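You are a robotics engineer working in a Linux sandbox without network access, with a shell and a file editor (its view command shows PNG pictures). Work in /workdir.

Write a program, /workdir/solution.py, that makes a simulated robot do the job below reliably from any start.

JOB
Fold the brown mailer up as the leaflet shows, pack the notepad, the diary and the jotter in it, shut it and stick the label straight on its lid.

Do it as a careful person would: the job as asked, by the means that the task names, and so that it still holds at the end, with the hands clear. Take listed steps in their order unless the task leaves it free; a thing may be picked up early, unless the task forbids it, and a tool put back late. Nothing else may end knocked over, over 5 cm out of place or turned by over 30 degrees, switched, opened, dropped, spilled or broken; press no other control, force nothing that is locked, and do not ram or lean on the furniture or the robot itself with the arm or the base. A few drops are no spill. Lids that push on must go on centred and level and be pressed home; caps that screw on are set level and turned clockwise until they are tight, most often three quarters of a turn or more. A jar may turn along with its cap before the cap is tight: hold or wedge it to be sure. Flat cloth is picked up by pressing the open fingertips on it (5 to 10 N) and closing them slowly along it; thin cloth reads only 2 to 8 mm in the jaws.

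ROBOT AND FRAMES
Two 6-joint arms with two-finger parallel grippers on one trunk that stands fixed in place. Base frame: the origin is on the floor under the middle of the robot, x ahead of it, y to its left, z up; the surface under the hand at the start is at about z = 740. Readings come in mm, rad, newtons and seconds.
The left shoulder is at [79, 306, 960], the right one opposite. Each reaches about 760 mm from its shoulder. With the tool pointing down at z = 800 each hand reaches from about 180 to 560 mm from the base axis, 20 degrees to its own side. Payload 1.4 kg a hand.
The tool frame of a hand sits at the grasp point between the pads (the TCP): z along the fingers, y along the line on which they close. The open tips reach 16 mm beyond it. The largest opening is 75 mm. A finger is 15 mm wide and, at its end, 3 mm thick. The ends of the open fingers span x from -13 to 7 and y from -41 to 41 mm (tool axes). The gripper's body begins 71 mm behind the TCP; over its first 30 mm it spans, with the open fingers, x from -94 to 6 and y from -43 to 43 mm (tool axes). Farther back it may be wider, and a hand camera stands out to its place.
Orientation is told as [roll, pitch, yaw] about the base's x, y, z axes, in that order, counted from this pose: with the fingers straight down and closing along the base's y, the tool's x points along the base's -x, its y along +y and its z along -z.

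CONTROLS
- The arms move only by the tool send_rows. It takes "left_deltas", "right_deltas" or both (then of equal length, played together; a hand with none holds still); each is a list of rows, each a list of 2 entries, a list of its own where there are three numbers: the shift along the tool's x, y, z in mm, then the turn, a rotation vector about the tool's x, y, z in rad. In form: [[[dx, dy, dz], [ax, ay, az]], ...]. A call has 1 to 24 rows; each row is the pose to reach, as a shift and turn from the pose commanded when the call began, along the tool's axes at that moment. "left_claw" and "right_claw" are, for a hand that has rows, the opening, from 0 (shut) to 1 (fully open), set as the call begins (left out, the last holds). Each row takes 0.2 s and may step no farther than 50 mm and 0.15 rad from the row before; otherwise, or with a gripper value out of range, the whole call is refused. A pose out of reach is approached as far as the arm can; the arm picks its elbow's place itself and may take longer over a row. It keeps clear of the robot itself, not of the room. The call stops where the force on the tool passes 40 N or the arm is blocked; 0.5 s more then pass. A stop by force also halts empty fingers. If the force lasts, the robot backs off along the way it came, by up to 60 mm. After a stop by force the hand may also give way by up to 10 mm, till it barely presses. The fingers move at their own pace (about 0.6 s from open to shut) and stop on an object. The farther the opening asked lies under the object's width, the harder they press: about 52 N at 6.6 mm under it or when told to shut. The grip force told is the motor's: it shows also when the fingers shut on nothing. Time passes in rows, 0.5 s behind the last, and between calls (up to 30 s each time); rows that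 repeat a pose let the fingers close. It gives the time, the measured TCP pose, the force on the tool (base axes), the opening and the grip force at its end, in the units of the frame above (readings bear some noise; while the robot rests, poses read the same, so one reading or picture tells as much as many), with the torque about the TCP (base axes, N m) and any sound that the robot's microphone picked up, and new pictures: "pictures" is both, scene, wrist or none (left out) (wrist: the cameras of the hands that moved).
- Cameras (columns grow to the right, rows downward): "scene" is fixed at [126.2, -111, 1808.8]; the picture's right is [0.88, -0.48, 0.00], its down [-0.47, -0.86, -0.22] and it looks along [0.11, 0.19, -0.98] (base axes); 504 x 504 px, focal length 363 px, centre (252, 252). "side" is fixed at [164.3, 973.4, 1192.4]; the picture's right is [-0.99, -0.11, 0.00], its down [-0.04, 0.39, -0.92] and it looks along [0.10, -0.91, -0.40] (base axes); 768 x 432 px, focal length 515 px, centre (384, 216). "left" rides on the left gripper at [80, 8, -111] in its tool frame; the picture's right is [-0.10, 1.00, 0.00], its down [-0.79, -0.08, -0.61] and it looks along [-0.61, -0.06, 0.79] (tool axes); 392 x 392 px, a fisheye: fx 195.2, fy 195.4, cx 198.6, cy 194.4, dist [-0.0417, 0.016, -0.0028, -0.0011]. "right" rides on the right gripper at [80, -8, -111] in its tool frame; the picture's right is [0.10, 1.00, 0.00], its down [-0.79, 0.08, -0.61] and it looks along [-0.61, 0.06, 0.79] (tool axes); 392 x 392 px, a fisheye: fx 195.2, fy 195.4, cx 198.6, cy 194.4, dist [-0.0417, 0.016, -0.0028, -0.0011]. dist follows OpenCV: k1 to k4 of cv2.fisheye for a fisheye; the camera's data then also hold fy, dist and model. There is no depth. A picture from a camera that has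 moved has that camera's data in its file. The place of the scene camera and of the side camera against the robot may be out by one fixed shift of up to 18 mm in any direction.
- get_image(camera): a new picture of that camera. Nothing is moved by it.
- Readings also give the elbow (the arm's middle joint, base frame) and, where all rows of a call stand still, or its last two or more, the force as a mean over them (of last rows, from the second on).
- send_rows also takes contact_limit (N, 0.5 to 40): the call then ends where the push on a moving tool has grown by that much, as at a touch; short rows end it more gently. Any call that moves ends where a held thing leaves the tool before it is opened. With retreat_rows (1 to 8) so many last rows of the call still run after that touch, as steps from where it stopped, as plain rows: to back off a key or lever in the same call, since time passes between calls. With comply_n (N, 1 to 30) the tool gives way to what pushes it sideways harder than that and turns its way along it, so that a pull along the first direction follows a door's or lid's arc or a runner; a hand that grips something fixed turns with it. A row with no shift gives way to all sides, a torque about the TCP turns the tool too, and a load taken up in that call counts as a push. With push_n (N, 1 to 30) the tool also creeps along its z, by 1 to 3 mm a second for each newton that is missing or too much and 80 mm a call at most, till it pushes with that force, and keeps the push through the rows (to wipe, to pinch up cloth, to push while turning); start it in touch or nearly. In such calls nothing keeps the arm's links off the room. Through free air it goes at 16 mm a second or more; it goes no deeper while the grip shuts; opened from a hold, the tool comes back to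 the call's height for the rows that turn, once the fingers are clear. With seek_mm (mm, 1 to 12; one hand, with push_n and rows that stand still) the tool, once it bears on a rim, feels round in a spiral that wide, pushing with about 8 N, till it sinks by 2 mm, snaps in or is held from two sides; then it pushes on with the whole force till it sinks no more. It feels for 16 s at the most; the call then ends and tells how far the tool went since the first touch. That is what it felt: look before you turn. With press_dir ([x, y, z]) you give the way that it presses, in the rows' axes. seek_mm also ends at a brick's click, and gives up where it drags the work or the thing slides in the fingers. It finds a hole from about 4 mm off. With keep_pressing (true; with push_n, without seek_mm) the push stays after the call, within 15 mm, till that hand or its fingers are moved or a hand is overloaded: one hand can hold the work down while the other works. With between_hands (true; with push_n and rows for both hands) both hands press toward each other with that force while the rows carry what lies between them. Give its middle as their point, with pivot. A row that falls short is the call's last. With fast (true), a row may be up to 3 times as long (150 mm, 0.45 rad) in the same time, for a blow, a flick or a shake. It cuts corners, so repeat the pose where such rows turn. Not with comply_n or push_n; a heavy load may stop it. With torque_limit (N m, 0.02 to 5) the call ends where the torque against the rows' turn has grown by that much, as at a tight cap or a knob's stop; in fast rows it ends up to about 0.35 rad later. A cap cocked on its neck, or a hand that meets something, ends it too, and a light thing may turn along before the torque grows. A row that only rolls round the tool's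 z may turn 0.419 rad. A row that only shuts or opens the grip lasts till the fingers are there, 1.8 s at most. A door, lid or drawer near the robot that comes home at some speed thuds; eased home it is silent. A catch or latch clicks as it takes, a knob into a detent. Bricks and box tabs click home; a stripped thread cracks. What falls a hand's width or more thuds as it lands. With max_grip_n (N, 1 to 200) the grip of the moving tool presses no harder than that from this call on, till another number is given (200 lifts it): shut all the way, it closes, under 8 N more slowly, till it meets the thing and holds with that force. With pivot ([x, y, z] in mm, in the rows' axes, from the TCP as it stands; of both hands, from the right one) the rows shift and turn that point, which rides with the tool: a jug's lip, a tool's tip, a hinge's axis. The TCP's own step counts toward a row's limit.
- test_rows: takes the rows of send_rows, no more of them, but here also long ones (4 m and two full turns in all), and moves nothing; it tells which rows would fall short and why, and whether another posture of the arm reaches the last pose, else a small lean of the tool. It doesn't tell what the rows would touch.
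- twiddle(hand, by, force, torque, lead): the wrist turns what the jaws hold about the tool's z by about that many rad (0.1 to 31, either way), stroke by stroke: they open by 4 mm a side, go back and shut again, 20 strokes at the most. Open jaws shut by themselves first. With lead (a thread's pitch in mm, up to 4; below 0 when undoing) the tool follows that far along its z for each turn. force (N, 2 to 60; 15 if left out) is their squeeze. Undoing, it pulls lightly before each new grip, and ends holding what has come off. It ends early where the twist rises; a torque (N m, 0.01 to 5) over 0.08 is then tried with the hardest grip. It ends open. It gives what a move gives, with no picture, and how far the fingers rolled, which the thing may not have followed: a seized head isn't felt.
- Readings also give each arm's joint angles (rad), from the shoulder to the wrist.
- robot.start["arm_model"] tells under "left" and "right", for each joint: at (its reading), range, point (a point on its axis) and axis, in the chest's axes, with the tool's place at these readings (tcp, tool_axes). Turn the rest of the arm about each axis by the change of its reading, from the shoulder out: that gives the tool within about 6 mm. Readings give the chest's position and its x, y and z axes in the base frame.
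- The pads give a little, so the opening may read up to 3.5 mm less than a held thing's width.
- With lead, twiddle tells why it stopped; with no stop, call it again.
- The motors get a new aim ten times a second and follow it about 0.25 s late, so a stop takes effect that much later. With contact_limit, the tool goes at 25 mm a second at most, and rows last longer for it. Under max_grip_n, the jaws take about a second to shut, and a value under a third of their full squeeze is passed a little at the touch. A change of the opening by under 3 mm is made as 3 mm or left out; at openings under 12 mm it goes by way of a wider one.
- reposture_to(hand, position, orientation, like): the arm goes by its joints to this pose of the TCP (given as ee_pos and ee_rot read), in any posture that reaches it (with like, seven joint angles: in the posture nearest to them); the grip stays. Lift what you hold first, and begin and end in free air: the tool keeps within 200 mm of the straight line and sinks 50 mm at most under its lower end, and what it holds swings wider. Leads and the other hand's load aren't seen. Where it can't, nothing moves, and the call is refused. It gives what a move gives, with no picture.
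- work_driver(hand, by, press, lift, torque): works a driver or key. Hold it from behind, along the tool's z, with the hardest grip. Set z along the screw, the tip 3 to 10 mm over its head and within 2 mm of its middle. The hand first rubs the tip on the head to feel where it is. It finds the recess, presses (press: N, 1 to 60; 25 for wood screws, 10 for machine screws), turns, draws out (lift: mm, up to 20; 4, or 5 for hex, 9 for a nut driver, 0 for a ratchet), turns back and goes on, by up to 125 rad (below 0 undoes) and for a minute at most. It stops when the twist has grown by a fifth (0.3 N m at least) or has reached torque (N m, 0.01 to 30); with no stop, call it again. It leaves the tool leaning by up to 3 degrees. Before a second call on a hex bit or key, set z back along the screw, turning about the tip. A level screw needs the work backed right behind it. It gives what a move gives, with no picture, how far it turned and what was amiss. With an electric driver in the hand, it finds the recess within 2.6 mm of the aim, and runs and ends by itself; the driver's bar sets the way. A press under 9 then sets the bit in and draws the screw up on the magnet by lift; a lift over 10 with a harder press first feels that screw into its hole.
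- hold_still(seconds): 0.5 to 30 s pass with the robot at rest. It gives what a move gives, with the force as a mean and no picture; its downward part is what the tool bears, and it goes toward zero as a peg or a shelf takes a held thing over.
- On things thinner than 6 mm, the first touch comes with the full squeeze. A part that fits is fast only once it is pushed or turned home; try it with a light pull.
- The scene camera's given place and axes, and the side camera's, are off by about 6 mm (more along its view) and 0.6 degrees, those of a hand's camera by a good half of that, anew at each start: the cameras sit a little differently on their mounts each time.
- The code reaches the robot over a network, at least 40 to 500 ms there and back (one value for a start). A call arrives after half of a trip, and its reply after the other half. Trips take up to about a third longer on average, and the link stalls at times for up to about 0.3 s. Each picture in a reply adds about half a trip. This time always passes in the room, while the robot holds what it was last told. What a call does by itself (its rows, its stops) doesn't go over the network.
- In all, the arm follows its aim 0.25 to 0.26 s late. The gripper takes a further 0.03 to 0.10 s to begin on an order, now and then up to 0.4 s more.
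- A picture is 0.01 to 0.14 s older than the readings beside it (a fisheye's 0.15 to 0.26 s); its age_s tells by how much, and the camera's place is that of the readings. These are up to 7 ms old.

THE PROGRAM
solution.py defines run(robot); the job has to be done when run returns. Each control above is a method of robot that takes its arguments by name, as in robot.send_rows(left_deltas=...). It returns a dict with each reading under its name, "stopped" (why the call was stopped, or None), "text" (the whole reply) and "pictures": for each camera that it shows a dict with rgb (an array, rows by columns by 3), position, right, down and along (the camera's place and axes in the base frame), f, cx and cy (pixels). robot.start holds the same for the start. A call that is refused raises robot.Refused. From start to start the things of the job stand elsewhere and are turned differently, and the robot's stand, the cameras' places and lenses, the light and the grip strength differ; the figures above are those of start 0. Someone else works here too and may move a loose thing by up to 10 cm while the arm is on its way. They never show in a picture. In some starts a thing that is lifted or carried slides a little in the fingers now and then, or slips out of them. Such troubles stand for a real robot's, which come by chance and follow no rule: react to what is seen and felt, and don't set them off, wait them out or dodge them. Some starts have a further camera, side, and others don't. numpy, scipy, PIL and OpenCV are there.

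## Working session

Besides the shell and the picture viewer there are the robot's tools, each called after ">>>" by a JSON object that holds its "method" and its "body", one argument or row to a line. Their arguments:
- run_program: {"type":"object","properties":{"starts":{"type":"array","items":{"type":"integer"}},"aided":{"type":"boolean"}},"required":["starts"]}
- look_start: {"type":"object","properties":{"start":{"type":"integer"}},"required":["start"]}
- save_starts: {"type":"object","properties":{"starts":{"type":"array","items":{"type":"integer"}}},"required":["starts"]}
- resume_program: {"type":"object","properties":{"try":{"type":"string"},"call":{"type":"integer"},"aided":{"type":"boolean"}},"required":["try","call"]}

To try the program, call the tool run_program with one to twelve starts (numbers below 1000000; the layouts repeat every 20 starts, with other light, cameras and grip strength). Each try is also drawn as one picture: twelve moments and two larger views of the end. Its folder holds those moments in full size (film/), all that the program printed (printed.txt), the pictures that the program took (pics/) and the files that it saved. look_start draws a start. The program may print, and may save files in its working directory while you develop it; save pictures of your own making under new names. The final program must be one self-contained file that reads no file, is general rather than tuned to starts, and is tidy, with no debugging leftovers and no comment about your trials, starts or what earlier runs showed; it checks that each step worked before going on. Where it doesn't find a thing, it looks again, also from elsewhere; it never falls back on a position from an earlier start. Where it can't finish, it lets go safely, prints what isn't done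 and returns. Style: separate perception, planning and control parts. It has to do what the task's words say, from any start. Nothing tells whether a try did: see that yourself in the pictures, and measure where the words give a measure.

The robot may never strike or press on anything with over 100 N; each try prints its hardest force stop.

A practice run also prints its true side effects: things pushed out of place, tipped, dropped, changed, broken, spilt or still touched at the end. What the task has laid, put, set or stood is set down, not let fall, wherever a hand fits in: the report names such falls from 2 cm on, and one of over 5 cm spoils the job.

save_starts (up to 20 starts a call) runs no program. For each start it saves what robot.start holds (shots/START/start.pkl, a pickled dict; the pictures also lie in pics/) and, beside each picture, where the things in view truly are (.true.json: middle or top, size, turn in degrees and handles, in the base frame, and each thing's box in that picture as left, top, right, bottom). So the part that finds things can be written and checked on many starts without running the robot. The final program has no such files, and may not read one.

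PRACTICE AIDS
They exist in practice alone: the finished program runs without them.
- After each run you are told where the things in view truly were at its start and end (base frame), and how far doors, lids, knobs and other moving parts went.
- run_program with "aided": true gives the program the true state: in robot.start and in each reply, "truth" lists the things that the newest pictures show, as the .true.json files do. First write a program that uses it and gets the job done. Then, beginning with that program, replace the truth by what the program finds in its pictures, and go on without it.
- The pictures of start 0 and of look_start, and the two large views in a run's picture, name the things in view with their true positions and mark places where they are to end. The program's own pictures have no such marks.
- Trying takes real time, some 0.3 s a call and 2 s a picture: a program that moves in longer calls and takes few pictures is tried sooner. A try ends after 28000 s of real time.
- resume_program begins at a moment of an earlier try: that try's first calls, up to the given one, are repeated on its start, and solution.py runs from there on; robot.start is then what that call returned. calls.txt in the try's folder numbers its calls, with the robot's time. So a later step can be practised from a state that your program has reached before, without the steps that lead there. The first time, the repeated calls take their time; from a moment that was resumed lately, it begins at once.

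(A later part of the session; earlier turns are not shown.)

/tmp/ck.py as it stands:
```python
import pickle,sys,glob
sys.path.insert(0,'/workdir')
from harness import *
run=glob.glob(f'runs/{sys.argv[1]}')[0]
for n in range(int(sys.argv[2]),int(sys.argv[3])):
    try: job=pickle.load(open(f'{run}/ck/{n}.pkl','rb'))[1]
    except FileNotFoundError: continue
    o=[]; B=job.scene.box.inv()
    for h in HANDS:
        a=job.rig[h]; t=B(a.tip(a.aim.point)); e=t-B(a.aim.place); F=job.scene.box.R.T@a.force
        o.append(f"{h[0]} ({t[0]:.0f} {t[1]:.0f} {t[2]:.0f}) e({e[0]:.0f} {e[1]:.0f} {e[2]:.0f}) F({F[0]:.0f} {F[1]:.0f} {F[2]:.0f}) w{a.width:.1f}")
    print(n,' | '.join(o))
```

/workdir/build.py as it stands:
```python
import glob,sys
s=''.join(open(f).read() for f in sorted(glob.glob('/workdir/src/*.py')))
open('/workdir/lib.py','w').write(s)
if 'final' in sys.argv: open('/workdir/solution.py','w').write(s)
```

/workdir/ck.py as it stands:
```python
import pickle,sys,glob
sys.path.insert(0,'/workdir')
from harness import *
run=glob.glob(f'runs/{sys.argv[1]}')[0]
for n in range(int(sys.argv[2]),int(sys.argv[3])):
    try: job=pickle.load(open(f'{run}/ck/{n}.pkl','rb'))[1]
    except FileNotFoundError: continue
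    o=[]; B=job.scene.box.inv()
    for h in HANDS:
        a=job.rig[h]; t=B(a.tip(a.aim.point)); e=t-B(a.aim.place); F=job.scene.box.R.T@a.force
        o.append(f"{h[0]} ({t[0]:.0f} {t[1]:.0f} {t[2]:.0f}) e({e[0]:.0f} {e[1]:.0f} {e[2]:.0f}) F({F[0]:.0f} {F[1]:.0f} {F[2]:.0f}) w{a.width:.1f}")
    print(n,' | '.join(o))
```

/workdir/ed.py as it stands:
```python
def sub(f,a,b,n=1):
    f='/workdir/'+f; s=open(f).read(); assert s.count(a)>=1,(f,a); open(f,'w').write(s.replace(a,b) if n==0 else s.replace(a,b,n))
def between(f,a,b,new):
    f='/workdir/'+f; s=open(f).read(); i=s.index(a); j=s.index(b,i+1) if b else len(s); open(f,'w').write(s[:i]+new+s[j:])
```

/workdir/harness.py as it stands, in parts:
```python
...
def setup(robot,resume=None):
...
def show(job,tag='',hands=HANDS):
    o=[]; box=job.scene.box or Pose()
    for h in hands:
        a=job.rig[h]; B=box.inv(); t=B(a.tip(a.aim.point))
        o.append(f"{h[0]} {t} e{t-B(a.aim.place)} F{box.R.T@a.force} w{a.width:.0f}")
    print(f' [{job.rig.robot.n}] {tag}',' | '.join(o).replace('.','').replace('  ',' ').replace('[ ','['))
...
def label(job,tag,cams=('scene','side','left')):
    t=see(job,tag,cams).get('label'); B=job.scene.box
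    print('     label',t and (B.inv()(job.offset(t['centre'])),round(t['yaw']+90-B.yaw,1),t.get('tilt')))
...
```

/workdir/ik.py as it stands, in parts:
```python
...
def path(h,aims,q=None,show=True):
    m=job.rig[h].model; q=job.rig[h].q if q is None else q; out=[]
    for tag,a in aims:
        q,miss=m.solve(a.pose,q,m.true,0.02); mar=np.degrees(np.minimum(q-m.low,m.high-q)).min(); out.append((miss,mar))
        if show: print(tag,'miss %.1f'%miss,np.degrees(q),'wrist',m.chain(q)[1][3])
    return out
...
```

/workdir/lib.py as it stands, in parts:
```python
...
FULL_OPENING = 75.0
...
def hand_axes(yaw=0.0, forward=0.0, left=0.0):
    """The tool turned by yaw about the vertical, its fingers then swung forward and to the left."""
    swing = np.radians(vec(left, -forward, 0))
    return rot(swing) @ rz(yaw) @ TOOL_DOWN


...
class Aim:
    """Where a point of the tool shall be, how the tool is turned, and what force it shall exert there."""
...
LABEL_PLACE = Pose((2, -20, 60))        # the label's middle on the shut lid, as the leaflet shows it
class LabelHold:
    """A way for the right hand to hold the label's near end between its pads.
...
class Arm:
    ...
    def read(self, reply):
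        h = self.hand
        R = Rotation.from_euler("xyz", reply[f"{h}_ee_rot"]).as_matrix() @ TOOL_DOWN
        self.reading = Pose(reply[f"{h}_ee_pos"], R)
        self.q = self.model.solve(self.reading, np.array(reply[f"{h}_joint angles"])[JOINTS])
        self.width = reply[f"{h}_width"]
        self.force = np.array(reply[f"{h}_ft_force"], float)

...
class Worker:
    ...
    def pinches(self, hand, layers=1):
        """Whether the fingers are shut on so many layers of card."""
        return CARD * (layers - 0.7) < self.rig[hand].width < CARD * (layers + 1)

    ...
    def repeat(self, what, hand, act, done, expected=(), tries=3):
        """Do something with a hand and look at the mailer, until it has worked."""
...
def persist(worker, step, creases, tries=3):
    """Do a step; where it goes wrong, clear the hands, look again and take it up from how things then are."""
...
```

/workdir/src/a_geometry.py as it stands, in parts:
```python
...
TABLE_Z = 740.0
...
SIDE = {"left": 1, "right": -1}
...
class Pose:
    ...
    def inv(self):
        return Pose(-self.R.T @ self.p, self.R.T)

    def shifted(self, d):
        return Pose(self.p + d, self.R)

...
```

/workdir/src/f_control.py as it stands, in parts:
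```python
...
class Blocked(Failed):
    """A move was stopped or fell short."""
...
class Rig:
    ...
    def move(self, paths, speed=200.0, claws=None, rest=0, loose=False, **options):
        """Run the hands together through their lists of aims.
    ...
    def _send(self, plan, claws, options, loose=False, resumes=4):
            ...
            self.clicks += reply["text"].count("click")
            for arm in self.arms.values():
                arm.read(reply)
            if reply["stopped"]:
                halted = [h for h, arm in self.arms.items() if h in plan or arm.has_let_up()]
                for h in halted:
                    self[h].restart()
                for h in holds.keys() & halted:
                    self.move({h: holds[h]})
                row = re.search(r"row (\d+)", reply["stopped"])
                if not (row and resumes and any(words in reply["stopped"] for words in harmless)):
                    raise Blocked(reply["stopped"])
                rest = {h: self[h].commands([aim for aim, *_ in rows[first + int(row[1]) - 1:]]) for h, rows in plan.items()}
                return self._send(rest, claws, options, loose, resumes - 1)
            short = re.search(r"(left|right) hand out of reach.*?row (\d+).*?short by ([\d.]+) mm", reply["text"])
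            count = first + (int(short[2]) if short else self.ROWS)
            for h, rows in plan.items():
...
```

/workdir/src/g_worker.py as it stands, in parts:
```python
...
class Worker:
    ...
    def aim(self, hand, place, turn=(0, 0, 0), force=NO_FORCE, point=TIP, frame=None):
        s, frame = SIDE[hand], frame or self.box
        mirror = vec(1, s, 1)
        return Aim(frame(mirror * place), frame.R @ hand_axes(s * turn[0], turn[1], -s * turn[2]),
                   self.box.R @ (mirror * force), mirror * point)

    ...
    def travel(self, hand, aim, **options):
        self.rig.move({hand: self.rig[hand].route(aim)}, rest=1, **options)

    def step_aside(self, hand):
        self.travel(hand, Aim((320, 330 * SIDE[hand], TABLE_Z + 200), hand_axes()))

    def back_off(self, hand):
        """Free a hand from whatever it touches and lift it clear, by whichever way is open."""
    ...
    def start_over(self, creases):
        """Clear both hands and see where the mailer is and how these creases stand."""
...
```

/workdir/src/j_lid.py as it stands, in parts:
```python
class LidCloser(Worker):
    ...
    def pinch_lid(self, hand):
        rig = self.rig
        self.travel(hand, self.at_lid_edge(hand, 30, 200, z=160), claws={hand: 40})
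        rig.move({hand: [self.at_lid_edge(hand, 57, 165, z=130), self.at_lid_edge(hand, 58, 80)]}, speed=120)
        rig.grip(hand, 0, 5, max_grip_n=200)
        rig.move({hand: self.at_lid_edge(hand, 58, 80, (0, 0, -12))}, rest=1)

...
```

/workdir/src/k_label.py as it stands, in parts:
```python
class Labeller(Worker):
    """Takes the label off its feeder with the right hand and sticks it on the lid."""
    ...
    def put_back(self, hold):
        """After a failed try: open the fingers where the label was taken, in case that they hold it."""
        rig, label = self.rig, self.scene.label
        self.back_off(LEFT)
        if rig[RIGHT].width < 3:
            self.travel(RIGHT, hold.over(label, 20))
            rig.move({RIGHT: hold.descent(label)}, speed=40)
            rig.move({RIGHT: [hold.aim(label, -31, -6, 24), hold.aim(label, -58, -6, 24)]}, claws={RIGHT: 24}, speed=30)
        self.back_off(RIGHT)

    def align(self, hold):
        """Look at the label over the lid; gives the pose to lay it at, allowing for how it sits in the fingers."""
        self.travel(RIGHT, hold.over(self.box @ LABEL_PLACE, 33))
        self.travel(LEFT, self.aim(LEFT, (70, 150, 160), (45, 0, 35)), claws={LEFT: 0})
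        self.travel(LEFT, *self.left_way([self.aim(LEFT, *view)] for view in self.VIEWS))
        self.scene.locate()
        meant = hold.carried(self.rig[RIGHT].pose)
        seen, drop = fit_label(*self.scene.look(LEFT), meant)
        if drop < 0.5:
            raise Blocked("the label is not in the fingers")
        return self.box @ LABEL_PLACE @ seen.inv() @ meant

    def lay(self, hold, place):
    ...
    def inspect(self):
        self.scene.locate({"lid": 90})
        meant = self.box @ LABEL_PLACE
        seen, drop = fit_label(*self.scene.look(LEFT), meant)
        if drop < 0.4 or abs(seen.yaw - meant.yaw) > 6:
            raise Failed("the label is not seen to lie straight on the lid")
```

```bash
cd /workdir && grep -n "^LABEL\|^FEEDER" src/*.py; grep -h "rect align\|rect inspect" runs/14[0-9]_start*/log.txt runs/13[0-9]_start*/log.txt 2>/dev/null | grep true | sed 's/.*rect //; s/array//' | cut -c1-70 | paste - - | head -30; python3 ck.py 157_start98 484 506 | cut -c1-125
```

```text
src/d_scene.py:141:LABEL = vec(90, 62)
src/d_scene.py:142:FEEDER = vec(118, 120, 75)
src/d_scene.py:143:FEEDER_OFFSET = 39.0                # from the label's middle to the feeder's, along the label
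src/e_planning.py:211:LABEL_PLACE = Pose((2, -20, 60))        # the label's middle on the shut lid, as the leaflet shows it
align (-0.3,-3.9,0.0) drop 0.80 ('true', ([ 2., -2.,  2.]))	inspect (-0.9,-0.5,-1.1) drop 0.99 ('true', ([-1., -0., -1.]))
align (-9.1,4.7,0.3) drop 0.91 ('true', ([-7.,  5., -2.]))	inspect (1.8,-2.2,0.2) drop 0.94 ('true', ([ 2., -2., -1.]))
align (8.9,2.1,0.5) drop 0.84 ('true', ([6., 3., 2.]))	inspect (-5.5,-0.9,0.2) drop 0.99 ('true', ([-7., -3., -1.]))
align (-4.8,5.7,0.6) drop 0.95 ('true', ([-3.,  7., -1.]))	inspect (1.2,-3.9,-0.6) drop 0.96 ('true', ([ 2., -3., -1.]))
align (-5.7,6.7,-0.2) drop 0.96 ('true', ([-2.,  6., -1.]))	inspect (4.0,-3.7,0.1) drop 0.79 ('true', ([ 5., -5., -1.]))
align (-2.9,6.5,0.5) drop 0.83 ('true', ([-1.,  8.,  0.]))	inspect (0.2,-1.2,-1.1) drop 0.99 ('true', ([-1., -1., -1.]))
align (9.7,-0.2,-1.6) drop 0.83 ('true', ([1., 0., 3.]))	inspect (-7.7,0.9,0.7) drop 0.99 ('true', ([-10.,  -1.,  -1.]))
align (-3.5,2.8,-0.0) drop 0.93 ('true', ([-1.,  4., -1.]))	inspect (3.6,-1.8,0.4) drop 0.99 ('true', ([ 3., -3., -1.]))
align (-3.3,0.6,0.1) drop 0.85 ('true', ([-1.,  1., -2.]))	inspect (4.8,1.1,-0.3) drop 0.99 ('true', ([ 2.,  0., -1.]))
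align (1.4,-1.2,-0.5) drop 0.91 ('true', ([0., 1., 2.]))	inspect (-0.3,-0.1,0.2) drop 0.99 ('true', ([-3., -0., -1.]))
align (-4.9,2.8,0.1) drop 0.86 ('true', ([-4.,  5., -1.]))	inspect (0.7,-0.1,0.5) drop 0.98 ('true', ([-0., -0., -1.]))
align (-6.3,-1.5,0.2) drop 0.86 ('true', ([-6., -0.,  1.]))	inspect (2.5,0.8,-0.3) drop 0.94 ('true', ([1., 0., 0.]))
align (-2.6,2.7,0.5) drop 0.92 ('true', ([-0.,  3.,  1.]))	inspect (1.9,0.9,0.1) drop 1.00 ('true', ([ 0., -1., -1.]))
align (-0.4,2.9,0.3) drop 0.90 ('true', ([ 2.,  3., -0.]))	inspect (2.8,-0.1,0.5) drop 0.98 ('true', ([ 0., -2., -1.]))
align (-0.8,-0.0,0.8) drop 0.88 ('true', ([ 1.,  1., -0.]))	inspect (1.3,-0.8,-0.0) drop 1.00 ('true', ([-0., -2., -1.]))
align (0.4,-3.4,-0.8) drop 0.75 ('true', ([ 3., -2.,  1.]))	inspect (0.6,2.4,-0.7) drop 0.99 ('true', ([ 0.,  1., -1.]))
align (-4.4,-3.6,0.0) drop 0.89 ('true', ([-2., -3.,  0.]))	inspect (2.1,-1.5,0.5) drop 0.91 ('true', ([ 0., -4.,  0.]))
align (-3.3,3.4,0.4) drop 0.90 ('true', ([-1.,  4.,  0.]))	inspect (2.8,-2.3,-0.3) drop 0.99 ('true', ([ 0., -3., -1.]))
align (-5.9,6.6,0.2) drop 0.88 ('true', ([-5.,  6., -1.]))	inspect (2.3,-2.3,0.0) drop 0.97 ('true', ([-1., -5., -1.]))
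align (-8.4,-1.0,-0.3) drop 0.61 ('true', ([-8.,  0.,  1.]))	inspect (-0.1,0.3,0.3) drop 0.98 ('true', ([-2., -1.,  0.]))
align (1.9,-1.5,-1.3) drop 0.86 ('true', ([ 1., -0.,  1.]))	inspect (0.2,-0.3,0.4) drop 0.98 ('true', ([-2., -1., -1.]))
align (-2.7,3.3,0.5) drop 0.93 ('true', ([-1.,  4., -1.]))	inspect (1.2,-0.5,0.3) drop 0.99 ('true', ([-0., -0., -1.]))
align (-3.6,-4.9,-0.2) drop 0.83 ('true', ([-2., -2.,  2.]))	inspect (0.6,1.2,-0.8) drop 1.00 ('true', ([-1., -0., -1.]))
align (-4.0,3.9,-0.0) drop 0.85 ('true', ([-3.,  4., -1.]))	inspect (1.4,-1.1,0.5) drop 0.98 ('true', ([-1., -3., -1.]))
align (-3.9,-0.1,-0.4) drop 0.83 ('true', ([-3., -0.,  0.]))	inspect (-7.9,3.0,-0.6) drop 1.00 ('true', ([-9.,  2., -1.]))
align (-3.6,3.0,0.3) drop 0.90 ('true', ([-1.,  3.,  1.]))	inspect (1.0,-3.2,-0.1) drop 0.96 ('true', ([ 1., -4., -1.]))
align (-5.4,3.0,0.0) drop 0.86 ('true', ([-6.,  5., -0.]))	align (-3.0,0.2,0.0) drop 0.82 ('true', ([-6.,  1., -0.]))
inspect (1.5,-0.5,0.8) drop 1.00 ('true', ([-1., -2., -1.]))	align (-2.9,2.8,0.2) drop 0.90 ('true', ([-2.,  4., -0.]))
inspect (5.2,-1.5,0.1) drop 1.00 ('true', ([ 4., -1., -1.]))	align (-9.9,5.2,0.3) drop 0.91 ('true', ([-7.,  5., -2.]))
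inspect (4.9,-1.7,0.1) drop 0.93 ('true', ([ 5., -2., -1.]))	align (-7.0,-0.9,-0.3) drop 0.86 ('true', ([-6., -0., -1.]))
484 l (-18 339 203) e(0 -1 3) F(0 1 -1) w0.0 | r (241 -326 87) e(4 2 9) F(2 1 -1) w0.4
485 l (-18 339 203) e(0 -1 3) F(1 1 -2) w0.0 | r (228 -331 148) e(-1 1 -1) F(0 1 -3) w0.4
486 l (-18 339 204) e(0 -1 4) F(1 1 -1) w0.0 | r (-4 -21 153) e(-0 -1 0) F(-1 -3 -0) w0.4
488 l (70 151 159) e(0 1 -1) F(-5 1 1) w0.0 | r (-4 -21 153) e(0 -1 0) F(-1 -5 0) w0.4
493 l (63 32 141) e(2 1 1) F(-5 3 -0) w0.0 | r (-3 -21 153) e(-0 -1 1) F(-1 -7 0) w0.4
494 l (65 33 141) e(2 1 -0) F(-2 0 0) w0.0 | r (-3 -20 153) e(-0 -1 1) F(-2 -5 -1) w0.4
495 l (65 45 176) e(2 -0 -1) F(-1 -1 -2) w0.0 | r (-3 -20 153) e(-0 -1 1) F(-2 -5 -0) w0.4
496 l (64 46 176) e(2 1 -1) F(0 -1 -1) w0.0 | r (52 -82 152) e(-10 11 -1) F(2 5 -1) w0.4
497 l (64 45 176) e(-0 -0 1) F(-5 2 -3) w0.0 | r (52 -82 152) e(-10 11 -1) F(2 3 1) w0.4
498 l (65 59 213) e(1 0 2) F(-1 -0 -1) w0.0 | r (52 -82 152) e(-10 11 -1) F(2 3 -0) w0.4
499 l (65 59 213) e(1 0 2) F(-1 -0 -1) w0.0 | r (52 -82 152) e(0 0 0) F(-0 -0 0) w0.4
500 l (64 59 213) e(0 1 2) F(0 -0 -2) w0.0 | r (53 -82 152) e(0 0 0) F(2 3 -0) w0.4
504 l (63 58 213) e(0 1 2) F(0 -1 -2) w0.0 | r (30 -75 183) e(-0 -0 -1) F(2 1 -2) w0.4
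505 l (63 58 213) e(0 0 0) F(0 0 1) w0.0 | r (30 -75 183) e(-0 -0 -1) F(2 1 -2) w0.4
```

```bash
cd /workdir && cat src/j_lid.py; sed -n '/== 10/,/== 11/p' runs/157_start106/log.txt | cut -c1-170; grep -c "left the tool" runs/157_start*/log.txt | tr '\n' ' '
```

```text
class LidCloser(Worker):
    """Folds the lid's tuck flap and wings and shuts the lid with all three inside."""

    def fold_flaps(self):
        self.scene.locate({"lid": self.folds["lid"]})
        self.keep_box_in_place()
        self.repeat("the lid is not caught", LEFT, lambda: self.pinch_lid(LEFT), lambda: self.pinches(LEFT) or self.pinches(LEFT, 2))
        self.fold("tuck", 60, RIGHT, lambda: self.fold_tuck(RIGHT), {"tuck": 74})
        for hand in (RIGHT, LEFT):
            self.repeat(f"the {hand} wing does not fold", hand, lambda: self.fold_wing(hand), lambda: self.pinches(hand, 2))
            self.folds[f"{hand} wing"] = 172.0
            self.leave_lid(OTHER[hand])
        self.leave_lid(LEFT)
        self.scene.locate({"left wing": 102, "right wing": 102, "tuck": self.folds["tuck"], "lid": 1})

    def shut(self):
        def attempt():
            self.hold_rim(LEFT)
            self.swing_lid_down(RIGHT)
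            self.let_go(LEFT, 0, 60)

        self.fold("lid", 82, RIGHT, attempt, {"lid": 90})
        self.scene.lock(dict.fromkeys(("lid", "tuck", "left wing", "right wing"), 90.0))

    def at_lid_edge(self, hand, u, v, force=NO_FORCE, opening=0.0, z=106):
        """The fork from the side at the upright lid, closing along u, its webs turned away from the tuck flap."""
        return self.aim(hand, (u, v, z), (90, 0, 48), force, fingertip(opening))

    def pinch_lid(self, hand):
        rig = self.rig
        self.travel(hand, self.at_lid_edge(hand, 30, 200, z=160), claws={hand: 40})
        rig.move({hand: [self.at_lid_edge(hand, 57, 165, z=130), self.at_lid_edge(hand, 58, 80)]}, speed=120)
        rig.grip(hand, 0, 5, max_grip_n=200)
        rig.move({hand: self.at_lid_edge(hand, 58, 80, (0, 0, -12))}, rest=1)

    def fold_tuck(self, hand):
        """Crease the tuck flap and swing it over with one finger.

        It is left short of square, for it is its spring against the front wall that keeps the lid shut.
        """
        rig, hinge, opening = self.rig, vec(59, 0, 173.5), 64

        def on(angle, push, gap, radius):
            backward, _, radial = ry(-angle).T
            return self.aim(hand, hinge + (0, -5, 0) + radius * radial + gap * backward, (-90, 0, 45), -push * backward,
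                            fingertip(-opening))

        def held(angle, radius=20):
            return self.aim(hand, hinge + (0, -5, radius), (-90, 0, 32), frame=self.box @ about(hinge, ry(-angle)))

        self.travel(hand, self.aim(hand, (20, 150, 230), (-90, 10, 50)), claws={hand: 45})
        if self.folds["tuck"] < 25:
            rig.move({hand: self.aim(hand, (50, 40, 245), (-90, 5, 45))})
            rig.move({hand: held(0)}, speed=100)
            rig.grip(hand, 0, 4, max_grip_n=200)
            rig.move({hand: [held(angle) for angle in (30, 60, 82)]}, rest=1)
            rig.move({hand: held(45)})
            rig.grip(hand, 30, 2)
        rig.move({hand: [held(45, 70), self.by(hand, on(45, 0, 25, 34), (0, 10, 25))]}, claws={hand: opening})
        rig.move(self.braced(hand, [on(*step) for step in (
            (45, 0, 14, 34), (50, 3, 4, 34), (75, 7, 3, 32), (100, 7.5, 2, 30), (125, 7.5, 2, 30))]), speed=60, rest=1)
        back = [on(*step) for step in ((100, 2, 4, 30), (70, 0, 8, 32), (45, 0, 25, 34))]
        rig.move(self.braced(hand, back + [self.by(hand, back[-1], (0, 30, 25))]), speed=100, rest=1)

    def fold_wing(self, hand):
        """Swing the wing round with one finger, then squeeze it flat on the lid and keep hold of both."""
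        rig, opening = self.rig, 64

        def on(angle, push, gap):
            backward, radial, _ = rz(angle).T
            u, v, _ = vec(59, 97.5, 0) + np.interp(angle, (0, 50, 140), (35, 32, 29)) * radial + gap * backward
            return self.at_lid_edge(hand, u, v, -push * backward, opening)

        if rig[hand].aim.force.any():
            self.leave_lid(hand)
        elif self.here(hand)[2] > 170:
            rig.move({hand: self.aim(hand, (20, 170, 215), (-60, 5, 45))})
        self.travel(hand, self.at_lid_edge(hand, 20, 190, opening=opening, z=150), claws={hand: opening})
        rig.move({hand: [self.at_lid_edge(hand, 80, v, opening=opening, z=z) for v, z in ((168, 125), (134, 106))]}, speed=120)
        rig.move(self.braced(hand, [on(*step) for step in (
            (0, 0, 8), (25, 3.5, 4), (50, 4.5, 2), (75, 4.5, 2), (100, 4, 2), (125, 3.5, 2), (140, 3, 2))]), speed=80, rest=1)
        rig.move(self.braced(hand, [self.at_lid_edge(hand, 56, 72)]), claws={hand: 0}, rest=5, max_grip_n=200)
        rig.move({hand: self.at_lid_edge(hand, 56, 72, (0, 0, -8))}, rest=1)

    def leave_lid(self, hand):
        self.rig.move({hand: self.rig[hand].aim.relaxed()})
        self.rig.move({hand: [self.at_lid_edge(hand, 42, 78), self.at_lid_edge(hand, 38, 100),
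                              self.at_lid_edge(hand, 38, 165, z=135)]}, claws={hand: 64}, speed=120)

    def hold_rim(self, hand):
        self.rig.move({hand: [self.aim(hand, (10, 170, 130), (0, 0, 60)), self.aim(hand, (15, 103, 90), (0, 0, 64))]},
                      claws={hand: 0})
        self.hold(hand, (15, 102, 64), (0, 0, 64), 18)

    def swing_lid_down(self, hand):
        """Press the tuck flap against the wings, and take that corner down into the box wedged in the fork."""
        rig, hinge, start = self.rig, vec(59, 10, 59.5), max(self.folds["lid"], 0.0)

        def lean(lid):
            return np.interp(lid, (25, 70), (0, 22))

        def on_tuck(lid, tuck, radius, gap, opening, push=0.0, slant=0.0, inward=25):
            backward, _, radial = ry(-lid - tuck).T
            place = hinge + 114 * ry(-lid)[:, 2] + radius * radial + gap * backward
            return self.aim(hand, place, (-90, lean(lid), inward), push * ry(-lid - tuck - slant)[:, 2], fingertip(-opening))

        def on_lid(lid, forward, opening, push):
            backward, _, radial = ry(-lid).T
            return self.aim(hand, hinge + 70 * radial + 2 * backward, (-90, forward, 25), (0, 0, -push), fingertip(opening))

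        self.travel(hand, self.aim(hand, (20, 190, 230), (-90, 0, 40)), claws={hand: 54})
        rig.move({hand: on_tuck(start, 35, 40, 15, 54, inward=35).shifted((0, 0, 20))})
        rig.move(self.braced(hand, [on_tuck(start, tuck, 40, gap, 54, push, 75) for tuck, gap, push in (
            (45, 10, 0), (70, 3, 2), (95, 2, 4.5), (118, 2, 5.5))]), speed=60, rest=1)
        rig.move(self.braced(hand, [on_tuck(lid, 116, min(40, 47 * np.cos(np.radians(lid - lean(lid))) - 2), 1.5, 42, 6, 32)
                                    for lid in np.linspace(start, 76, 8)]), claws={hand: 42}, speed=50, rest=1, loose=True)
        rig.move(self.braced(hand, [on_lid(82, 5, 50, 7)]), claws={hand: 50}, rest=1, loose=True)
        rig.move(self.braced(hand, [on_lid(90, 0, FULL_OPENING, push) for push in (8, 16)]), claws={hand: FULL_OPENING}, rest=1, loose=True)
        self.lift_off([hand], 90)
== 10 shut @395
   [404] swing_lid_down/shut: stopped in row 17 (right hand): the held thing left the tool; the commanded pose is now the measured one
   [406] swing_lid_down/shut: stopped in row 1 (right hand): the held thing left the tool; the commanded pose is now the measured one
   [407] swing_lid_down/shut: stopped in row 7 (right hand): the held thing left the tool; the commanded pose is now the measured one
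   BLOCKED stopped in row 7 (right hand): the held thing left the tool; the comma swing_lid_down/shut
  [420] loc shut (356,33,-1) Li=86 Lt=94 lid=71 tuck=102  THINKS Li=98 Lt=82 Rw=16 
   [428] swing_lid_down/shut: stopped in row 4 (right hand): the held thing left the tool; the commanded pose is now the measured one
  [439] loc shut (366,33,3) lid=91 tuck=89  THINKS Li=98 Lt=82 tuck=103 
== 11 stick @439
runs/157_start103/log.txt:0 runs/157_start106/log.txt:5 runs/157_start80/log.txt:1 runs/157_start87/log.txt:2 runs/157_start90/log.txt:0 runs/157_start91/log.txt:1 runs/157_start92/log.txt:0 runs/157_start93/log.txt:1 runs/157_start95/log.txt:0 runs/157_start97/log.txt:0 runs/157_start98/log.txt:1 runs/157_start99/log.txt:1 
```

```bash
cd /workdir && cat > /tmp/e.py <<'EOF'
import sys; sys.path.insert(0,'/workdir')
from ed import *
sub('src/f_control.py','''                    self.move({h: holds[h]})''','''                    self.move({h: holds[h]}, loose=True)''')
sub('src/k_label.py','''        if drop < 0.5:
            raise Blocked("the label is not in the fingers")
        return self.box @ LABEL_PLACE @ seen.inv() @ meant
''','''        if drop < 0.2:
            raise Blocked("the label is not in the fingers")
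        slip = meant.inv() @ seen
        slip.p[0] = np.clip(slip.p[0], -8, 3)       # its sag makes this reading rough
        return self.box @ LABEL_PLACE @ slip.inv()
''')
sub('src/k_label.py','if drop < 0.4 or','if drop < 0.2 or')
sub('src/k_label.py','''        self.back_off(LEFT)
        if rig''','''        self.back_off(LEFT)
        self.step_aside(LEFT)
        if rig''')
sub('src/g_worker.py','''        self.travel(hand, Aim((320, 330 * SIDE[hand], TABLE_Z + 200), hand_axes()))
''','''        """Park a hand at its own side; if the other arm is in its way, it first moves out without turning."""
        aside = Aim((320, 330 * SIDE[hand], TABLE_Z + 200), hand_axes())
        try:
            self.travel(hand, aside)
        except Blocked:
            self.rig.move({hand: self.rig[hand].aim.shifted((0, 130 * SIDE[hand], 0))})
            self.travel(hand, aside)
''')
EOF
python3 /tmp/e.py; python3 build.py; grep -n "class Pose" -A14 src/a_geometry.py; cat full.py; cat > solution.py <<'EOF'
import sys; sys.path.insert(0,'/workdir')
from harness import *
@guard
def run(robot):
    job=setup(robot,('157_start98',493))
    w=job(Labeller); hold=LabelHold(42,-15,1)
    w.put_back(hold); show(job); label(job,'back',('scene','right'))
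    w.start_over(())
    persist(w,Labeller.stick,()); label(job,'end')
EOF
```

```text
67:class Pose:
68-    """A rigid motion: a rotation R, then a shift p."""
69-
70-    def __init__(self, p=(0, 0, 0), R=None):
71-        self.p = np.array(p, float)
72-        self.R = np.eye(3) if R is None else R
73-
74-    def __matmul__(self, other):
75-        return Pose(self.p + self.R @ other.p, self.R @ other.R)
76-
77-    def __call__(self, points):
78-        return np.asarray(points, float) @ self.R.T + self.p
79-
80-    def inv(self):
81-        return Pose(-self.R.T @ self.p, self.R.T)
import sys; sys.path.insert(0,'/workdir'); from harness import *
@guard
def run(robot):
    job=setup(robot)
    flow(job)
    for h in HANDS: job(Worker).back_off(h)
    label(job,'end')
```

>>> {"method": "resume_program", "body": {
  "try": "157_start98",
  "call": 493,
  "aided": true
}}

```text
start 98: the program ran to its end; ended at 907 s after 103 calls; force stops 0; side effects: none; picture: runs/167_start98/film.png
truly, at the start (base frame, mm): brown mailer middle [407.0, -66.0, 741.0], turned -60.0 degrees; notepad middle [336.0, 329.0, 748.0], turned -76.0 degrees; brown mailer inside top [410.0, -64.0, 743.0], turned -60.0 degrees; diary middle [506.0, 238.0, 748.0], turned -119.0 degrees; jotter middle [491.0, 373.0, 748.0], turned 60.0 degrees; label middle [604.0, -322.0, 815.0], turned -59.0 degrees; brown mailer front wall middle [331.0, -109.0, 741.0], turned to 0.0 degrees (shut 90.0, open 0.0); brown mailer left front ear middle [267.0, 5.0, 741.0], turned to -0.0 degrees (shut 90.0, open 0.0); brown mailer left inner wall middle [307.0, 109.0, 741.0], turned to 0.0 degrees (shut 90.0, open 0.0); brown mailer right front ear middle [397.0, -223.0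, 741.0], turned to -0.0 degrees (shut 90.0, open 0.0); brown mailer left wall top middle [323.0, 82.0, 741.0], turned to 0.0 degrees (shut 90.0, open 0.0); brown mailer left outer wall middle [339.0, 54.0, 741.0], turned to 0.0 degrees (shut 90.0, open 0.0); brown mailer right outer wall middle [475.0, -185.0, 741.0], turned to 0.0 degrees (shut 90.0, open 0.0); brown mailer back wall middle [483.0, -22.0, 741.0], turned to -0.0 degrees (shut 90.0, open 0.0); brown mailer left back ear middle [417.0, 91.0, 741.0], turned to 0.0 degrees (shut 90.0, open 0.0); brown mailer right wall top middle [491.0, -213.0, 741.0], turned to 0.0 degrees (shut 90.0, open 0.0)
truly, at the end (base frame, mm): brown mailer inside top [339.0, -11.0, 743.0], turned -90.0 degrees; label middle [339.0, -33.0, 799.0], turned -90.0 degrees; brown mailer lid middle [336.0, -11.0, 797.0], turned to 91.1 degrees (shut 90.0, open 0.0); brown mailer back wall middle [394.0, -11.0, 771.0], turned to 91.2 degrees (shut 90.0, open 0.0); brown mailer right wall top middle [335.0, -116.0, 800.0], turned to 80.6 degrees (shut 90.0, open 0.0); brown mailer left wall top middle [336.0, 94.0, 800.0], turned to 81.1 degrees (shut 90.0, open 0.0); brown mailer right inner wall middle [335.0, -113.0, 772.0], turned to 98.6 degrees (shut 90.0, open 0.0); brown mailer tuck flap middle [279.0, -11.0, 769.0], turned to 88.5 degrees (shut 90.0, open 0.0); brown mailer right outer wall middle [335.0, -120.0, 771.0], turned to 89.6 degrees (shut 90.0, open 0.0); brown mailer front wall middle [276.0, -11.0, 770.0], turned to 89.2 degrees (shut 90.0, open 0.0); brown mailer left lid wing middle [336.0, 81.0, 776.0], turned to 102.5 degrees (shut 90.0, open 0.0); brown mailer left inner wall middle [336.0, 90.0, 772.0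], turned to 98.1 degrees (shut 90.0, open 0.0); brown mailer left outer wall middle [336.0, 97.0, 771.0], turned to 89.6 degrees (shut 90.0, open 0.0); brown mailer left front ear middle [303.0, 94.0, 770.0], turned to 89.5 degrees (shut 90.0, open 0.0); label feeder middle [637.0, -303.0, 777.0], turned -59.0 degrees
truly, parts that move: brown mailer front wall turns from 90 (shut) to 0 (open) degrees: 0 at the start, 0 to 162 on the way, 89.2 at the end; brown mailer left front ear turns from 90 (shut) to 0 (open) degrees: -0 at the start, -78.9 to 162.8 on the way, 89.5 at the end; brown mailer left inner wall turns from 90 (shut) to 0 (open) degrees: 0 at the start, 0 to 111.7 on the way, 98.1 at the end; brown mailer right front ear turns from 90 (shut) to 0 (open) degrees: -0 at the start, -78.9 to 171.9 on the way, 89.5 at the end; brown mailer left wall top turns from 90 (shut) to 0 (open) degrees: 0 at the start, 0 to 98 on the way, 81.1 at the end; brown mailer left outer wall turns from 90 (shut) to 0 (open) degrees: 0 at the start, 0 to 90.5 on the way, 89.6 at the end; brown mailer right outer wall turns from 90 (shut) to 0 (open) degrees: 0 at the start, 0 to 90.5 on the way, 89.6 at the end; brown mailer back wall turns from 90 (shut) to 0 (open) degrees: -0 at the start, -0 to 92.2 on the way, 91.2 at the end
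```

```bash
cd /workdir && cat runs/167_start98/log.txt | cut -c1-200
```

```text
resumed at 493 off 0.2
   [496] travel/step_aside: left hand out of reach, approached as far as the arm can: row 7 (row 7: the arm would meet the other arm; short by 17.0 mm and 0.087 rad)
   BLOCKED the left hand falls short travel/step_aside
 [506]  l [-19 340 200] e[-2 -0 -0] F[3 1 0] w0 | r [195 -337 141] e[0 1 -0] F[-1 0 -3] w50
  [508] back (338,-10,0)    
     label (array([ 261., -313.,   74.]), np.float64(30.9), 0)
  [515] loc start_over (339,-10,0)   THINKS Rw=90 
  [519] rect sight (-3.4,1.1,-2.6) drop 1.45 ('true', array([-0.,  1., -1.]))
   hold 42 -15 1 station [337. -10.] 0 label [ 597. -325.] 30
   left way 0
  [557] loc align (339,-10,0)   THINKS Lw=90 
  [558] rect align (-6.0,1.6,0.1) drop 0.53 ('true', array([-3.,  2., -0.]))
   left way 0
  [592] loc inspect (334,-10,0)   THINKS Rw=90 
  [593] rect inspect (2.7,-1.4,0.2) drop 0.97 ('true', array([ 1., -3., -1.]))
  [596] end (335,-10,0)    
     label (array([  3., -23.,  59.]), np.float64(0.0), 2)
END
```

```bash
cd /workdir && python3 build.py final && cp -r src src_bak_167 && awk 'length>128 {print FILENAME": "FNR": "length}' src/*.py; python3 - <<'EOF'
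import ast,re,collections
src=open('/workdir/solution.py').read(); t=ast.parse(src)
names=[n.name for n in ast.walk(t) if isinstance(n,(ast.FunctionDef,ast.ClassDef))]
names+=[a.asname or a.name for n in ast.walk(t) if isinstance(n,(ast.Import,ast.ImportFrom)) for a in n.names]
names+=[x.id for n in t.body if isinstance(n,ast.Assign) for tg in n.targets for x in ast.walk(tg) if isinstance(x,ast.Name)]
names+=[x.id for c in t.body if isinstance(c,ast.ClassDef) for n in c.body if isinstance(n,ast.Assign) for tg in n.targets for x in ast.walk(tg) if isinstance(x,ast.Name)]
print('unused',[n for n in set(names) if len(re.findall(r'\b'+re.escape(n)+r'\b',src))<2])
for f in ast.walk(t):
    if isinstance(f,ast.FunctionDef):
        st={x.id for x in ast.walk(f) if isinstance(x,ast.Name) and isinstance(x.ctx,ast.Store)}|{a.arg for a in f.args.args}
        ld={x.id for x in ast.walk(f) if isinstance(x,ast.Name) and isinstance(x.ctx,ast.Load)}
        u=st-ld-{'_','self'}
        if u: print(f.name,u)
print(len(src.split('\n')),'lines'); print(re.findall(r'open\(|import \w+',src))
EOF
head -30 solution.py
```

```text
src/d_scene.py: 158: 129
src/d_scene.py: 271: 129
src/h_folder.py: 132: 129
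src/h_folder.py: 197: 130
src/h_folder.py: 439: 130
src/j_lid.py: 9: 133
src/j_lid.py: 120: 140
src/k_label.py: 107: 129
unused ['__call__', '__getitem__', '__matmul__']
2593 lines
['import re', 'import suppress', 'import chain', 'import cv2', 'import numpy', 'import ndimage', 'import least_squares', 'import dijkstra', 'import Rotation']
"""Fold a roll-end mailer, pack three books into it, shut it and label it.

Lengths are in mm and angles in degrees unless a name says otherwise.  The
mailer's frame has its origin under the middle of the floor panel, u toward
the lid, v to the left and z up.
"""
import re
from contextlib import suppress
from itertools import chain, product

import cv2
import numpy as np
from scipy import ndimage, sparse
from scipy.optimize import least_squares, minimize
from scipy.sparse.csgraph import dijkstra
from scipy.spatial.transform import Rotation

# =============================================================================
# Geometry
# =============================================================================

TABLE_Z = 740.0
HANDS = LEFT, RIGHT = "left", "right"
SIDE = {"left": 1, "right": -1}
OTHER = {"left": "right", "right": "left"}
TOOL_DOWN = np.diag([-1.0, 1.0, -1.0])


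def vec(*a):
    return np.array(a, float)
```

```bash
cd /workdir && for p in "d_scene 158" "d_scene 271" "h_folder 132" "h_folder 197" "h_folder 439"; do set -- $p; sed -n "$2p" src/$1.py; done; cat > /tmp/e.py <<'EOF'
import sys; sys.path.insert(0,'/workdir')
from ed import *
sub('src/j_lid.py','''        self.repeat("the lid is not caught", LEFT, lambda: self.pinch_lid(LEFT), lambda: self.pinches(LEFT) or self.pinches(LEFT, 2))
''','''        self.repeat("the lid is not caught", LEFT, lambda: self.pinch_lid(LEFT),
                    lambda: self.pinches(LEFT) or self.pinches(LEFT, 2))
''')
sub('src/j_lid.py','''for push in (8, 16)]), claws={hand: FULL_OPENING}, rest=1, loose=True)''','''for push in (8, 16)]),
                 claws={hand: FULL_OPENING}, rest=1, loose=True)''')
EOF
python3 /tmp/e.py; python3 build.py; python3 build.py final; python3 -c "import solution"
```

```text
                                   "jotter": (warm < -0.25) & (yellow > np.interp(picture.light, (120, 170), (0.3, 0.16)))}[book]
        self.distance = self.STEP * (ndimage.distance_transform_edt(free) - ndimage.distance_transform_edt(1 - free))[4:-4, 4:-4]
        rig.move(self.braced(hand, [self.aim(hand, start, turn, -push * out - 3.5 * up, OUTER_PAD) for push in (5, 5, preload)]),
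                                  frame=self.wall("front", 100 * s, tilt * (1 - s))) for s in (0.4, 0.7, 1.0)]}, speed=80, rest=1)
            self.aim(hand, (-8, 75, 32), upright, (0, 2, -3), finger), self.aim(hand, (-8, 76, 25), upright, (0, 2, -2), finger)],
```

>>> {"method": "run_program", "body": {
  "starts": [201,202,203,204,205,206,208,209,214,216,217,218]
}}

```text
start 201: the program ran to its end; ended at 843 s after 580 calls; force stops 0; side effects: none; picture: runs/168_start201/film.png
truly, at the start (base frame, mm): brown mailer middle [372.0, -110.0, 741.0], turned -75.0 degrees; notepad middle [590.0, 138.0, 748.0], turned 18.0 degrees; brown mailer inside top [376.0, -109.0, 743.0], turned -75.0 degrees; diary middle [588.0, 274.0, 748.0], turned 36.0 degrees; jotter middle [435.0, 228.0, 748.0], turned 89.0 degrees; label middle [449.0, -439.0, 815.0], turned -111.0 degrees; brown mailer front wall middle [287.0, -132.0, 741.0], turned to 0.0 degrees (shut 90.0, open 0.0); brown mailer right front ear middle [321.0, -259.0, 741.0], turned to -0.0 degrees (shut 90.0, open 0.0); brown mailer left front ear middle [255.0, -5.0, 741.0], turned to -0.0 degrees (shut 90.0, open 0.0); brown mailer right outer wall middle [407.0, -243.0, 741.0], turned to 0.0 degrees (shut 90.0, open 0.0); brown mailer back wall middle [458.0, -88.0, 741.0], turned to -0.0 degrees (shut 90.0, open 0.0); brown mailer left outer wall middle [338.0, 23.0, 741.0], turned to 0.0 degrees (shut 90.0, open 0.0); brown mailer right wall top middle [415.0, -275.0, 741.0], turned to 0.0 degrees (shut 90.0, open 0.0); brown mailer left wall top middle [329.0, 54.0, 741.0], turned to 0.0 degrees (shut 90.0, open 0.0); brown mailer right back ear middle [489.0, -215.0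, 741.0], turned to 0.0 degrees (shut 90.0, open 0.0); brown mailer right inner wall middle [423.0, -306.0, 741.0], turned to 0.0 degrees (shut 90.0, open 0.0)
truly, at the end (base frame, mm): brown mailer middle [367.0, -6.0, 741.0], turned -91.0 degrees; notepad middle [368.0, -4.0, 751.0], turned -92.0 degrees; brown mailer inside top [371.0, -6.0, 743.0], turned -91.0 degrees; diary middle [365.0, -3.0, 767.0], turned -91.0 degrees; jotter middle [365.0, -5.0, 783.0], turned 88.0 degrees; label middle [370.0, -27.0, 799.0], turned -91.0 degrees; brown mailer lid middle [367.0, -6.0, 797.0], turned to 91.0 degrees (shut 90.0, open 0.0); brown mailer right wall top middle [365.0, -111.0, 800.0], turned to 81.7 degrees (shut 90.0, open 0.0); brown mailer back wall middle [426.0, -7.0, 771.0], turned to 91.3 degrees (shut 90.0, open 0.0); brown mailer left wall top middle [369.0, 99.0, 800.0], turned to 80.7 degrees (shut 90.0, open 0.0); brown mailer right lid wing middle [365.0, -98.0, 776.0], turned to 103.2 degrees (shut 90.0, open 0.0); brown mailer right inner wall middle [365.0, -107.0, 772.0], turned to 97.5 degrees (shut 90.0, open 0.0); brown mailer tuck flap middle [311.0, -5.0, 769.0], turned to 88.5 degrees (shut 90.0, open 0.0); brown mailer right back ear middle [397.0, -112.0, 769.0], turned to 89.5 degrees (shut 90.0, open 0.0); brown mailer front wall middle [308.0, -5.0, 770.0], turned to 89.1 degrees (shut 90.0, open 0.0); brown mailer left lid wing middle [369.0, 86.0, 776.0], turned to 102.0 degrees (shut 90.0, open 0.0)
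truly, parts that move: brown mailer front wall turns from 90 (shut) to 0 (open) degrees: 0 at the start, 0 to 161.9 on the way, 89.1 at the end; brown mailer right front ear turns from 90 (shut) to 0 (open) degrees: -0 at the start, -78.8 to 172 on the way, 89.5 at the end; brown mailer left front ear turns from 90 (shut) to 0 (open) degrees: -0 at the start, -78.8 to 161.3 on the way, 89.5 at the end; brown mailer right outer wall turns from 90 (shut) to 0 (open) degrees: 0 at the start, 0 to 90.5 on the way, 89.6 at the end; brown mailer back wall turns from 90 (shut) to 0 (open) degrees: -0 at the start, -0 to 91.9 on the way, 91.3 at the end; brown mailer left outer wall turns from 90 (shut) to 0 (open) degrees: 0 at the start, 0 to 90.5 on the way, 89.6 at the end; brown mailer right wall top turns from 90 (shut) to 0 (open) degrees: 0 at the start, 0 to 98.1 on the way, 81.7 at the end; brown mailer left wall top turns from 90 (shut) to 0 (open) degrees: 0 at the start, 0 to 98.4 on the way, 80.7 at the end
The mailer is folded, packed, shut and labelled.

start 202: the program ran to its end; ended at 818 s after 558 calls; force stops 1, the hardest at 40 N; side effects: none; picture: runs/168_start202/film.png
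truly, at the start (base frame, mm): brown mailer middle [403.0, 29.0, 741.0], turned -122.0 degrees; notepad middle [375.0, 424.0, 748.0], turned -41.0 degrees; brown mailer inside top [406.0, 27.0, 743.0], turned -122.0 degrees; diary middle [430.0, 302.0, 748.0], turned 110.0 degrees; jotter middle [638.0, 253.0, 748.0], turned -19.0 degrees; label middle [423.0, -355.0, 815.0], turned -111.0 degrees; brown mailer left front ear middle [400.0, 186.0, 741.0], turned to -0.0 degrees (shut 90.0, open 0.0); brown mailer right front ear middle [259.0, -35.0, 741.0], turned to -0.0 degrees (shut 90.0, open 0.0); brown mailer right wall top middle [312.0, -114.0, 741.0], turned to 0.0 degrees (shut 90.0, open 0.0); brown mailer right outer wall middle [329.0, -87.0, 741.0], turned to -0.0 degrees (shut 90.0, open 0.0); brown mailer front wall middle [329.0, 76.0, 741.0], turned to 0.0 degrees (shut 90.0, open 0.0); brown mailer right inner wall middle [295.0, -141.0, 741.0], turned to 0.0 degrees (shut 90.0, open 0.0); brown mailer left outer wall middle [477.0, 145.0, 741.0], turned to -0.0 degrees (shut 90.0, open 0.0); brown mailer left wall top middle [494.0, 172.0, 741.0], turned to 0.0 degrees (shut 90.0, open 0.0); brown mailer left inner wall middle [511.0, 199.0, 741.0], turned to 0.0 degrees (shut 90.0, open 0.0); brown mailer right back ear middle [406.0, -128.0, 741.0], turned to 0.0 degrees (shut 90.0, open 0.0)
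truly, at the end (base frame, mm): brown mailer middle [353.0, -3.0, 741.0], turned -90.0 degrees; notepad middle [353.0, -3.0, 751.0], turned -90.0 degrees; brown mailer inside top [357.0, -3.0, 743.0], turned -90.0 degrees; diary middle [344.0, -5.0, 767.0], turned 91.0 degrees; jotter middle [349.0, -8.0, 783.0], turned -90.0 degrees; label middle [355.0, -26.0, 799.0], turned -89.0 degrees; brown mailer lid middle [353.0, -3.0, 797.0], turned to 91.1 degrees (shut 90.0, open 0.0); brown mailer right wall top middle [353.0, -108.0, 800.0], turned to 81.6 degrees (shut 90.0, open 0.0); brown mailer back wall middle [411.0, -2.0, 771.0], turned to 91.2 degrees (shut 90.0, open 0.0); brown mailer left wall top middle [352.0, 102.0, 800.0], turned to 82.6 degrees (shut 90.0, open 0.0); brown mailer right lid wing middle [353.0, -95.0, 776.0], turned to 103.2 degrees (shut 90.0, open 0.0); brown mailer tuck flap middle [296.0, -3.0, 769.0], turned to 88.5 degrees (shut 90.0, open 0.0); brown mailer front wall middle [293.0, -3.0, 770.0], turned to 89.2 degrees (shut 90.0, open 0.0); brown mailer right inner wall middle [353.0, -104.0, 772.0], turned to 97.6 degrees (shut 90.0, open 0.0); brown mailer right back ear middle [386.0, -108.0, 769.0], turned to 89.5 degrees (shut 90.0, open 0.0); brown mailer left lid wing middle [352.0, 90.0, 776.0], turned to 102.3 degrees (shut 90.0, open 0.0)
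truly, parts that move: brown mailer left front ear turns from 90 (shut) to 0 (open) degrees: -0 at the start, -78.8 to 163.7 on the way, 89.5 at the end; brown mailer right front ear turns from 90 (shut) to 0 (open) degrees: -0 at the start, -78.8 to 172 on the way, 89.5 at the end; brown mailer right wall top turns from 90 (shut) to 0 (open) degrees: 0 at the start, 0 to 98.5 on the way, 81.6 at the end; brown mailer right outer wall turns from 90 (shut) to 0 (open) degrees: -0 at the start, -0 to 90.5 on the way, 89.6 at the end; brown mailer front wall turns from 90 (shut) to 0 (open) degrees: 0 at the start, 0 to 161.9 on the way, 89.2 at the end; brown mailer right inner wall turns from 90 (shut) to 0 (open) degrees: 0 at the start, 0 to 111.3 on the way, 97.6 at the end; brown mailer left outer wall turns from 90 (shut) to 0 (open) degrees: -0 at the start, -0 to 90.5 on the way, 89.6 at the end; brown mailer left wall top turns from 90 (shut) to 0 (open) degrees: 0 at the start, 0 to 98.1 on the way, 82.6 at the end
The mailer is folded, packed, shut and labelled.

start 203: the program ran to its end; ended at 718 s after 496 calls; force stops 0; side effects: none; picture: runs/168_start203/film.png
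truly, at the start (base frame, mm): brown mailer middle [353.0, 103.0, 741.0], turned -89.0 degrees; notepad middle [314.0, 564.0, 748.0], turned 166.0 degrees; brown mailer inside top [357.0, 104.0, 743.0], turned -89.0 degrees; diary middle [454.0, 553.0, 748.0], turned -152.0 degrees; jotter middle [511.0, 375.0, 748.0], turned 42.0 degrees; label middle [245.0, -223.0, 815.0], turned -55.0 degrees; label feeder middle [276.0, -201.0, 777.0], turned -55.0 degrees; brown mailer left inner wall middle [350.0, 305.0, 741.0], turned to 0.0 degrees (shut 90.0, open 0.0); brown mailer left wall top middle [350.0, 273.0, 741.0], turned to 0.0 degrees (shut 90.0, open 0.0); brown mailer left front ear middle [264.0, 233.0, 741.0], turned to -0.0 degrees (shut 90.0, open 0.0); brown mailer left outer wall middle [351.0, 241.0, 741.0], turned to -0.0 degrees (shut 90.0, open 0.0); brown mailer left back ear middle [438.0, 236.0, 741.0], turned to 0.0 degrees (shut 90.0, open 0.0); brown mailer right inner wall middle [357.0, -98.0, 741.0], turned to 0.0 degrees (shut 90.0, open 0.0); brown mailer front wall middle [265.0, 102.0, 741.0], turned to 0.0 degrees (shut 90.0, open 0.0); brown mailer right wall top middle [356.0, -66.0, 741.0], turned to 0.0 degrees (shut 90.0, open 0.0); brown mailer left lid wing middle [527.0, 225.0, 741.0], turned to 0.0 degrees (shut 90.0, open 0.0)
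truly, at the end (base frame, mm): brown mailer middle [437.0, 48.0, 741.0], turned -87.0 degrees; notepad middle [437.0, 46.0, 751.0], turned 94.0 degrees; brown mailer inside top [441.0, 48.0, 743.0], turned -87.0 degrees; diary middle [432.0, 45.0, 767.0], turned 93.0 degrees; jotter middle [435.0, 48.0, 783.0], turned -86.0 degrees; label middle [433.0, 30.0, 799.0], turned -86.0 degrees; brown mailer lid middle [438.0, 48.0, 797.0], turned to 91.1 degrees (shut 90.0, open 0.0); brown mailer right wall top middle [443.0, -57.0, 800.0], turned to 88.2 degrees (shut 90.0, open 0.0); brown mailer back wall middle [496.0, 51.0, 771.0], turned to 91.2 degrees (shut 90.0, open 0.0); brown mailer left wall top middle [432.0, 153.0, 799.0], turned to 94.1 degrees (shut 90.0, open 0.0); brown mailer right lid wing middle [442.0, -44.0, 776.0], turned to 103.2 degrees (shut 90.0, open 0.0); brown mailer tuck flap middle [381.0, 45.0, 769.0], turned to 88.4 degrees (shut 90.0, open 0.0); brown mailer front wall middle [378.0, 44.0, 770.0], turned to 89.2 degrees (shut 90.0, open 0.0); brown mailer left lid wing middle [433.0, 140.0, 776.0], turned to 101.9 degrees (shut 90.0, open 0.0); brown mailer right inner wall middle [443.0, -54.0, 771.0], turned to 91.1 degrees (shut 90.0, open 0.0); brown mailer right back ear middle [475.0, -56.0, 769.0], turned to 89.5 degrees (shut 90.0, open 0.0)
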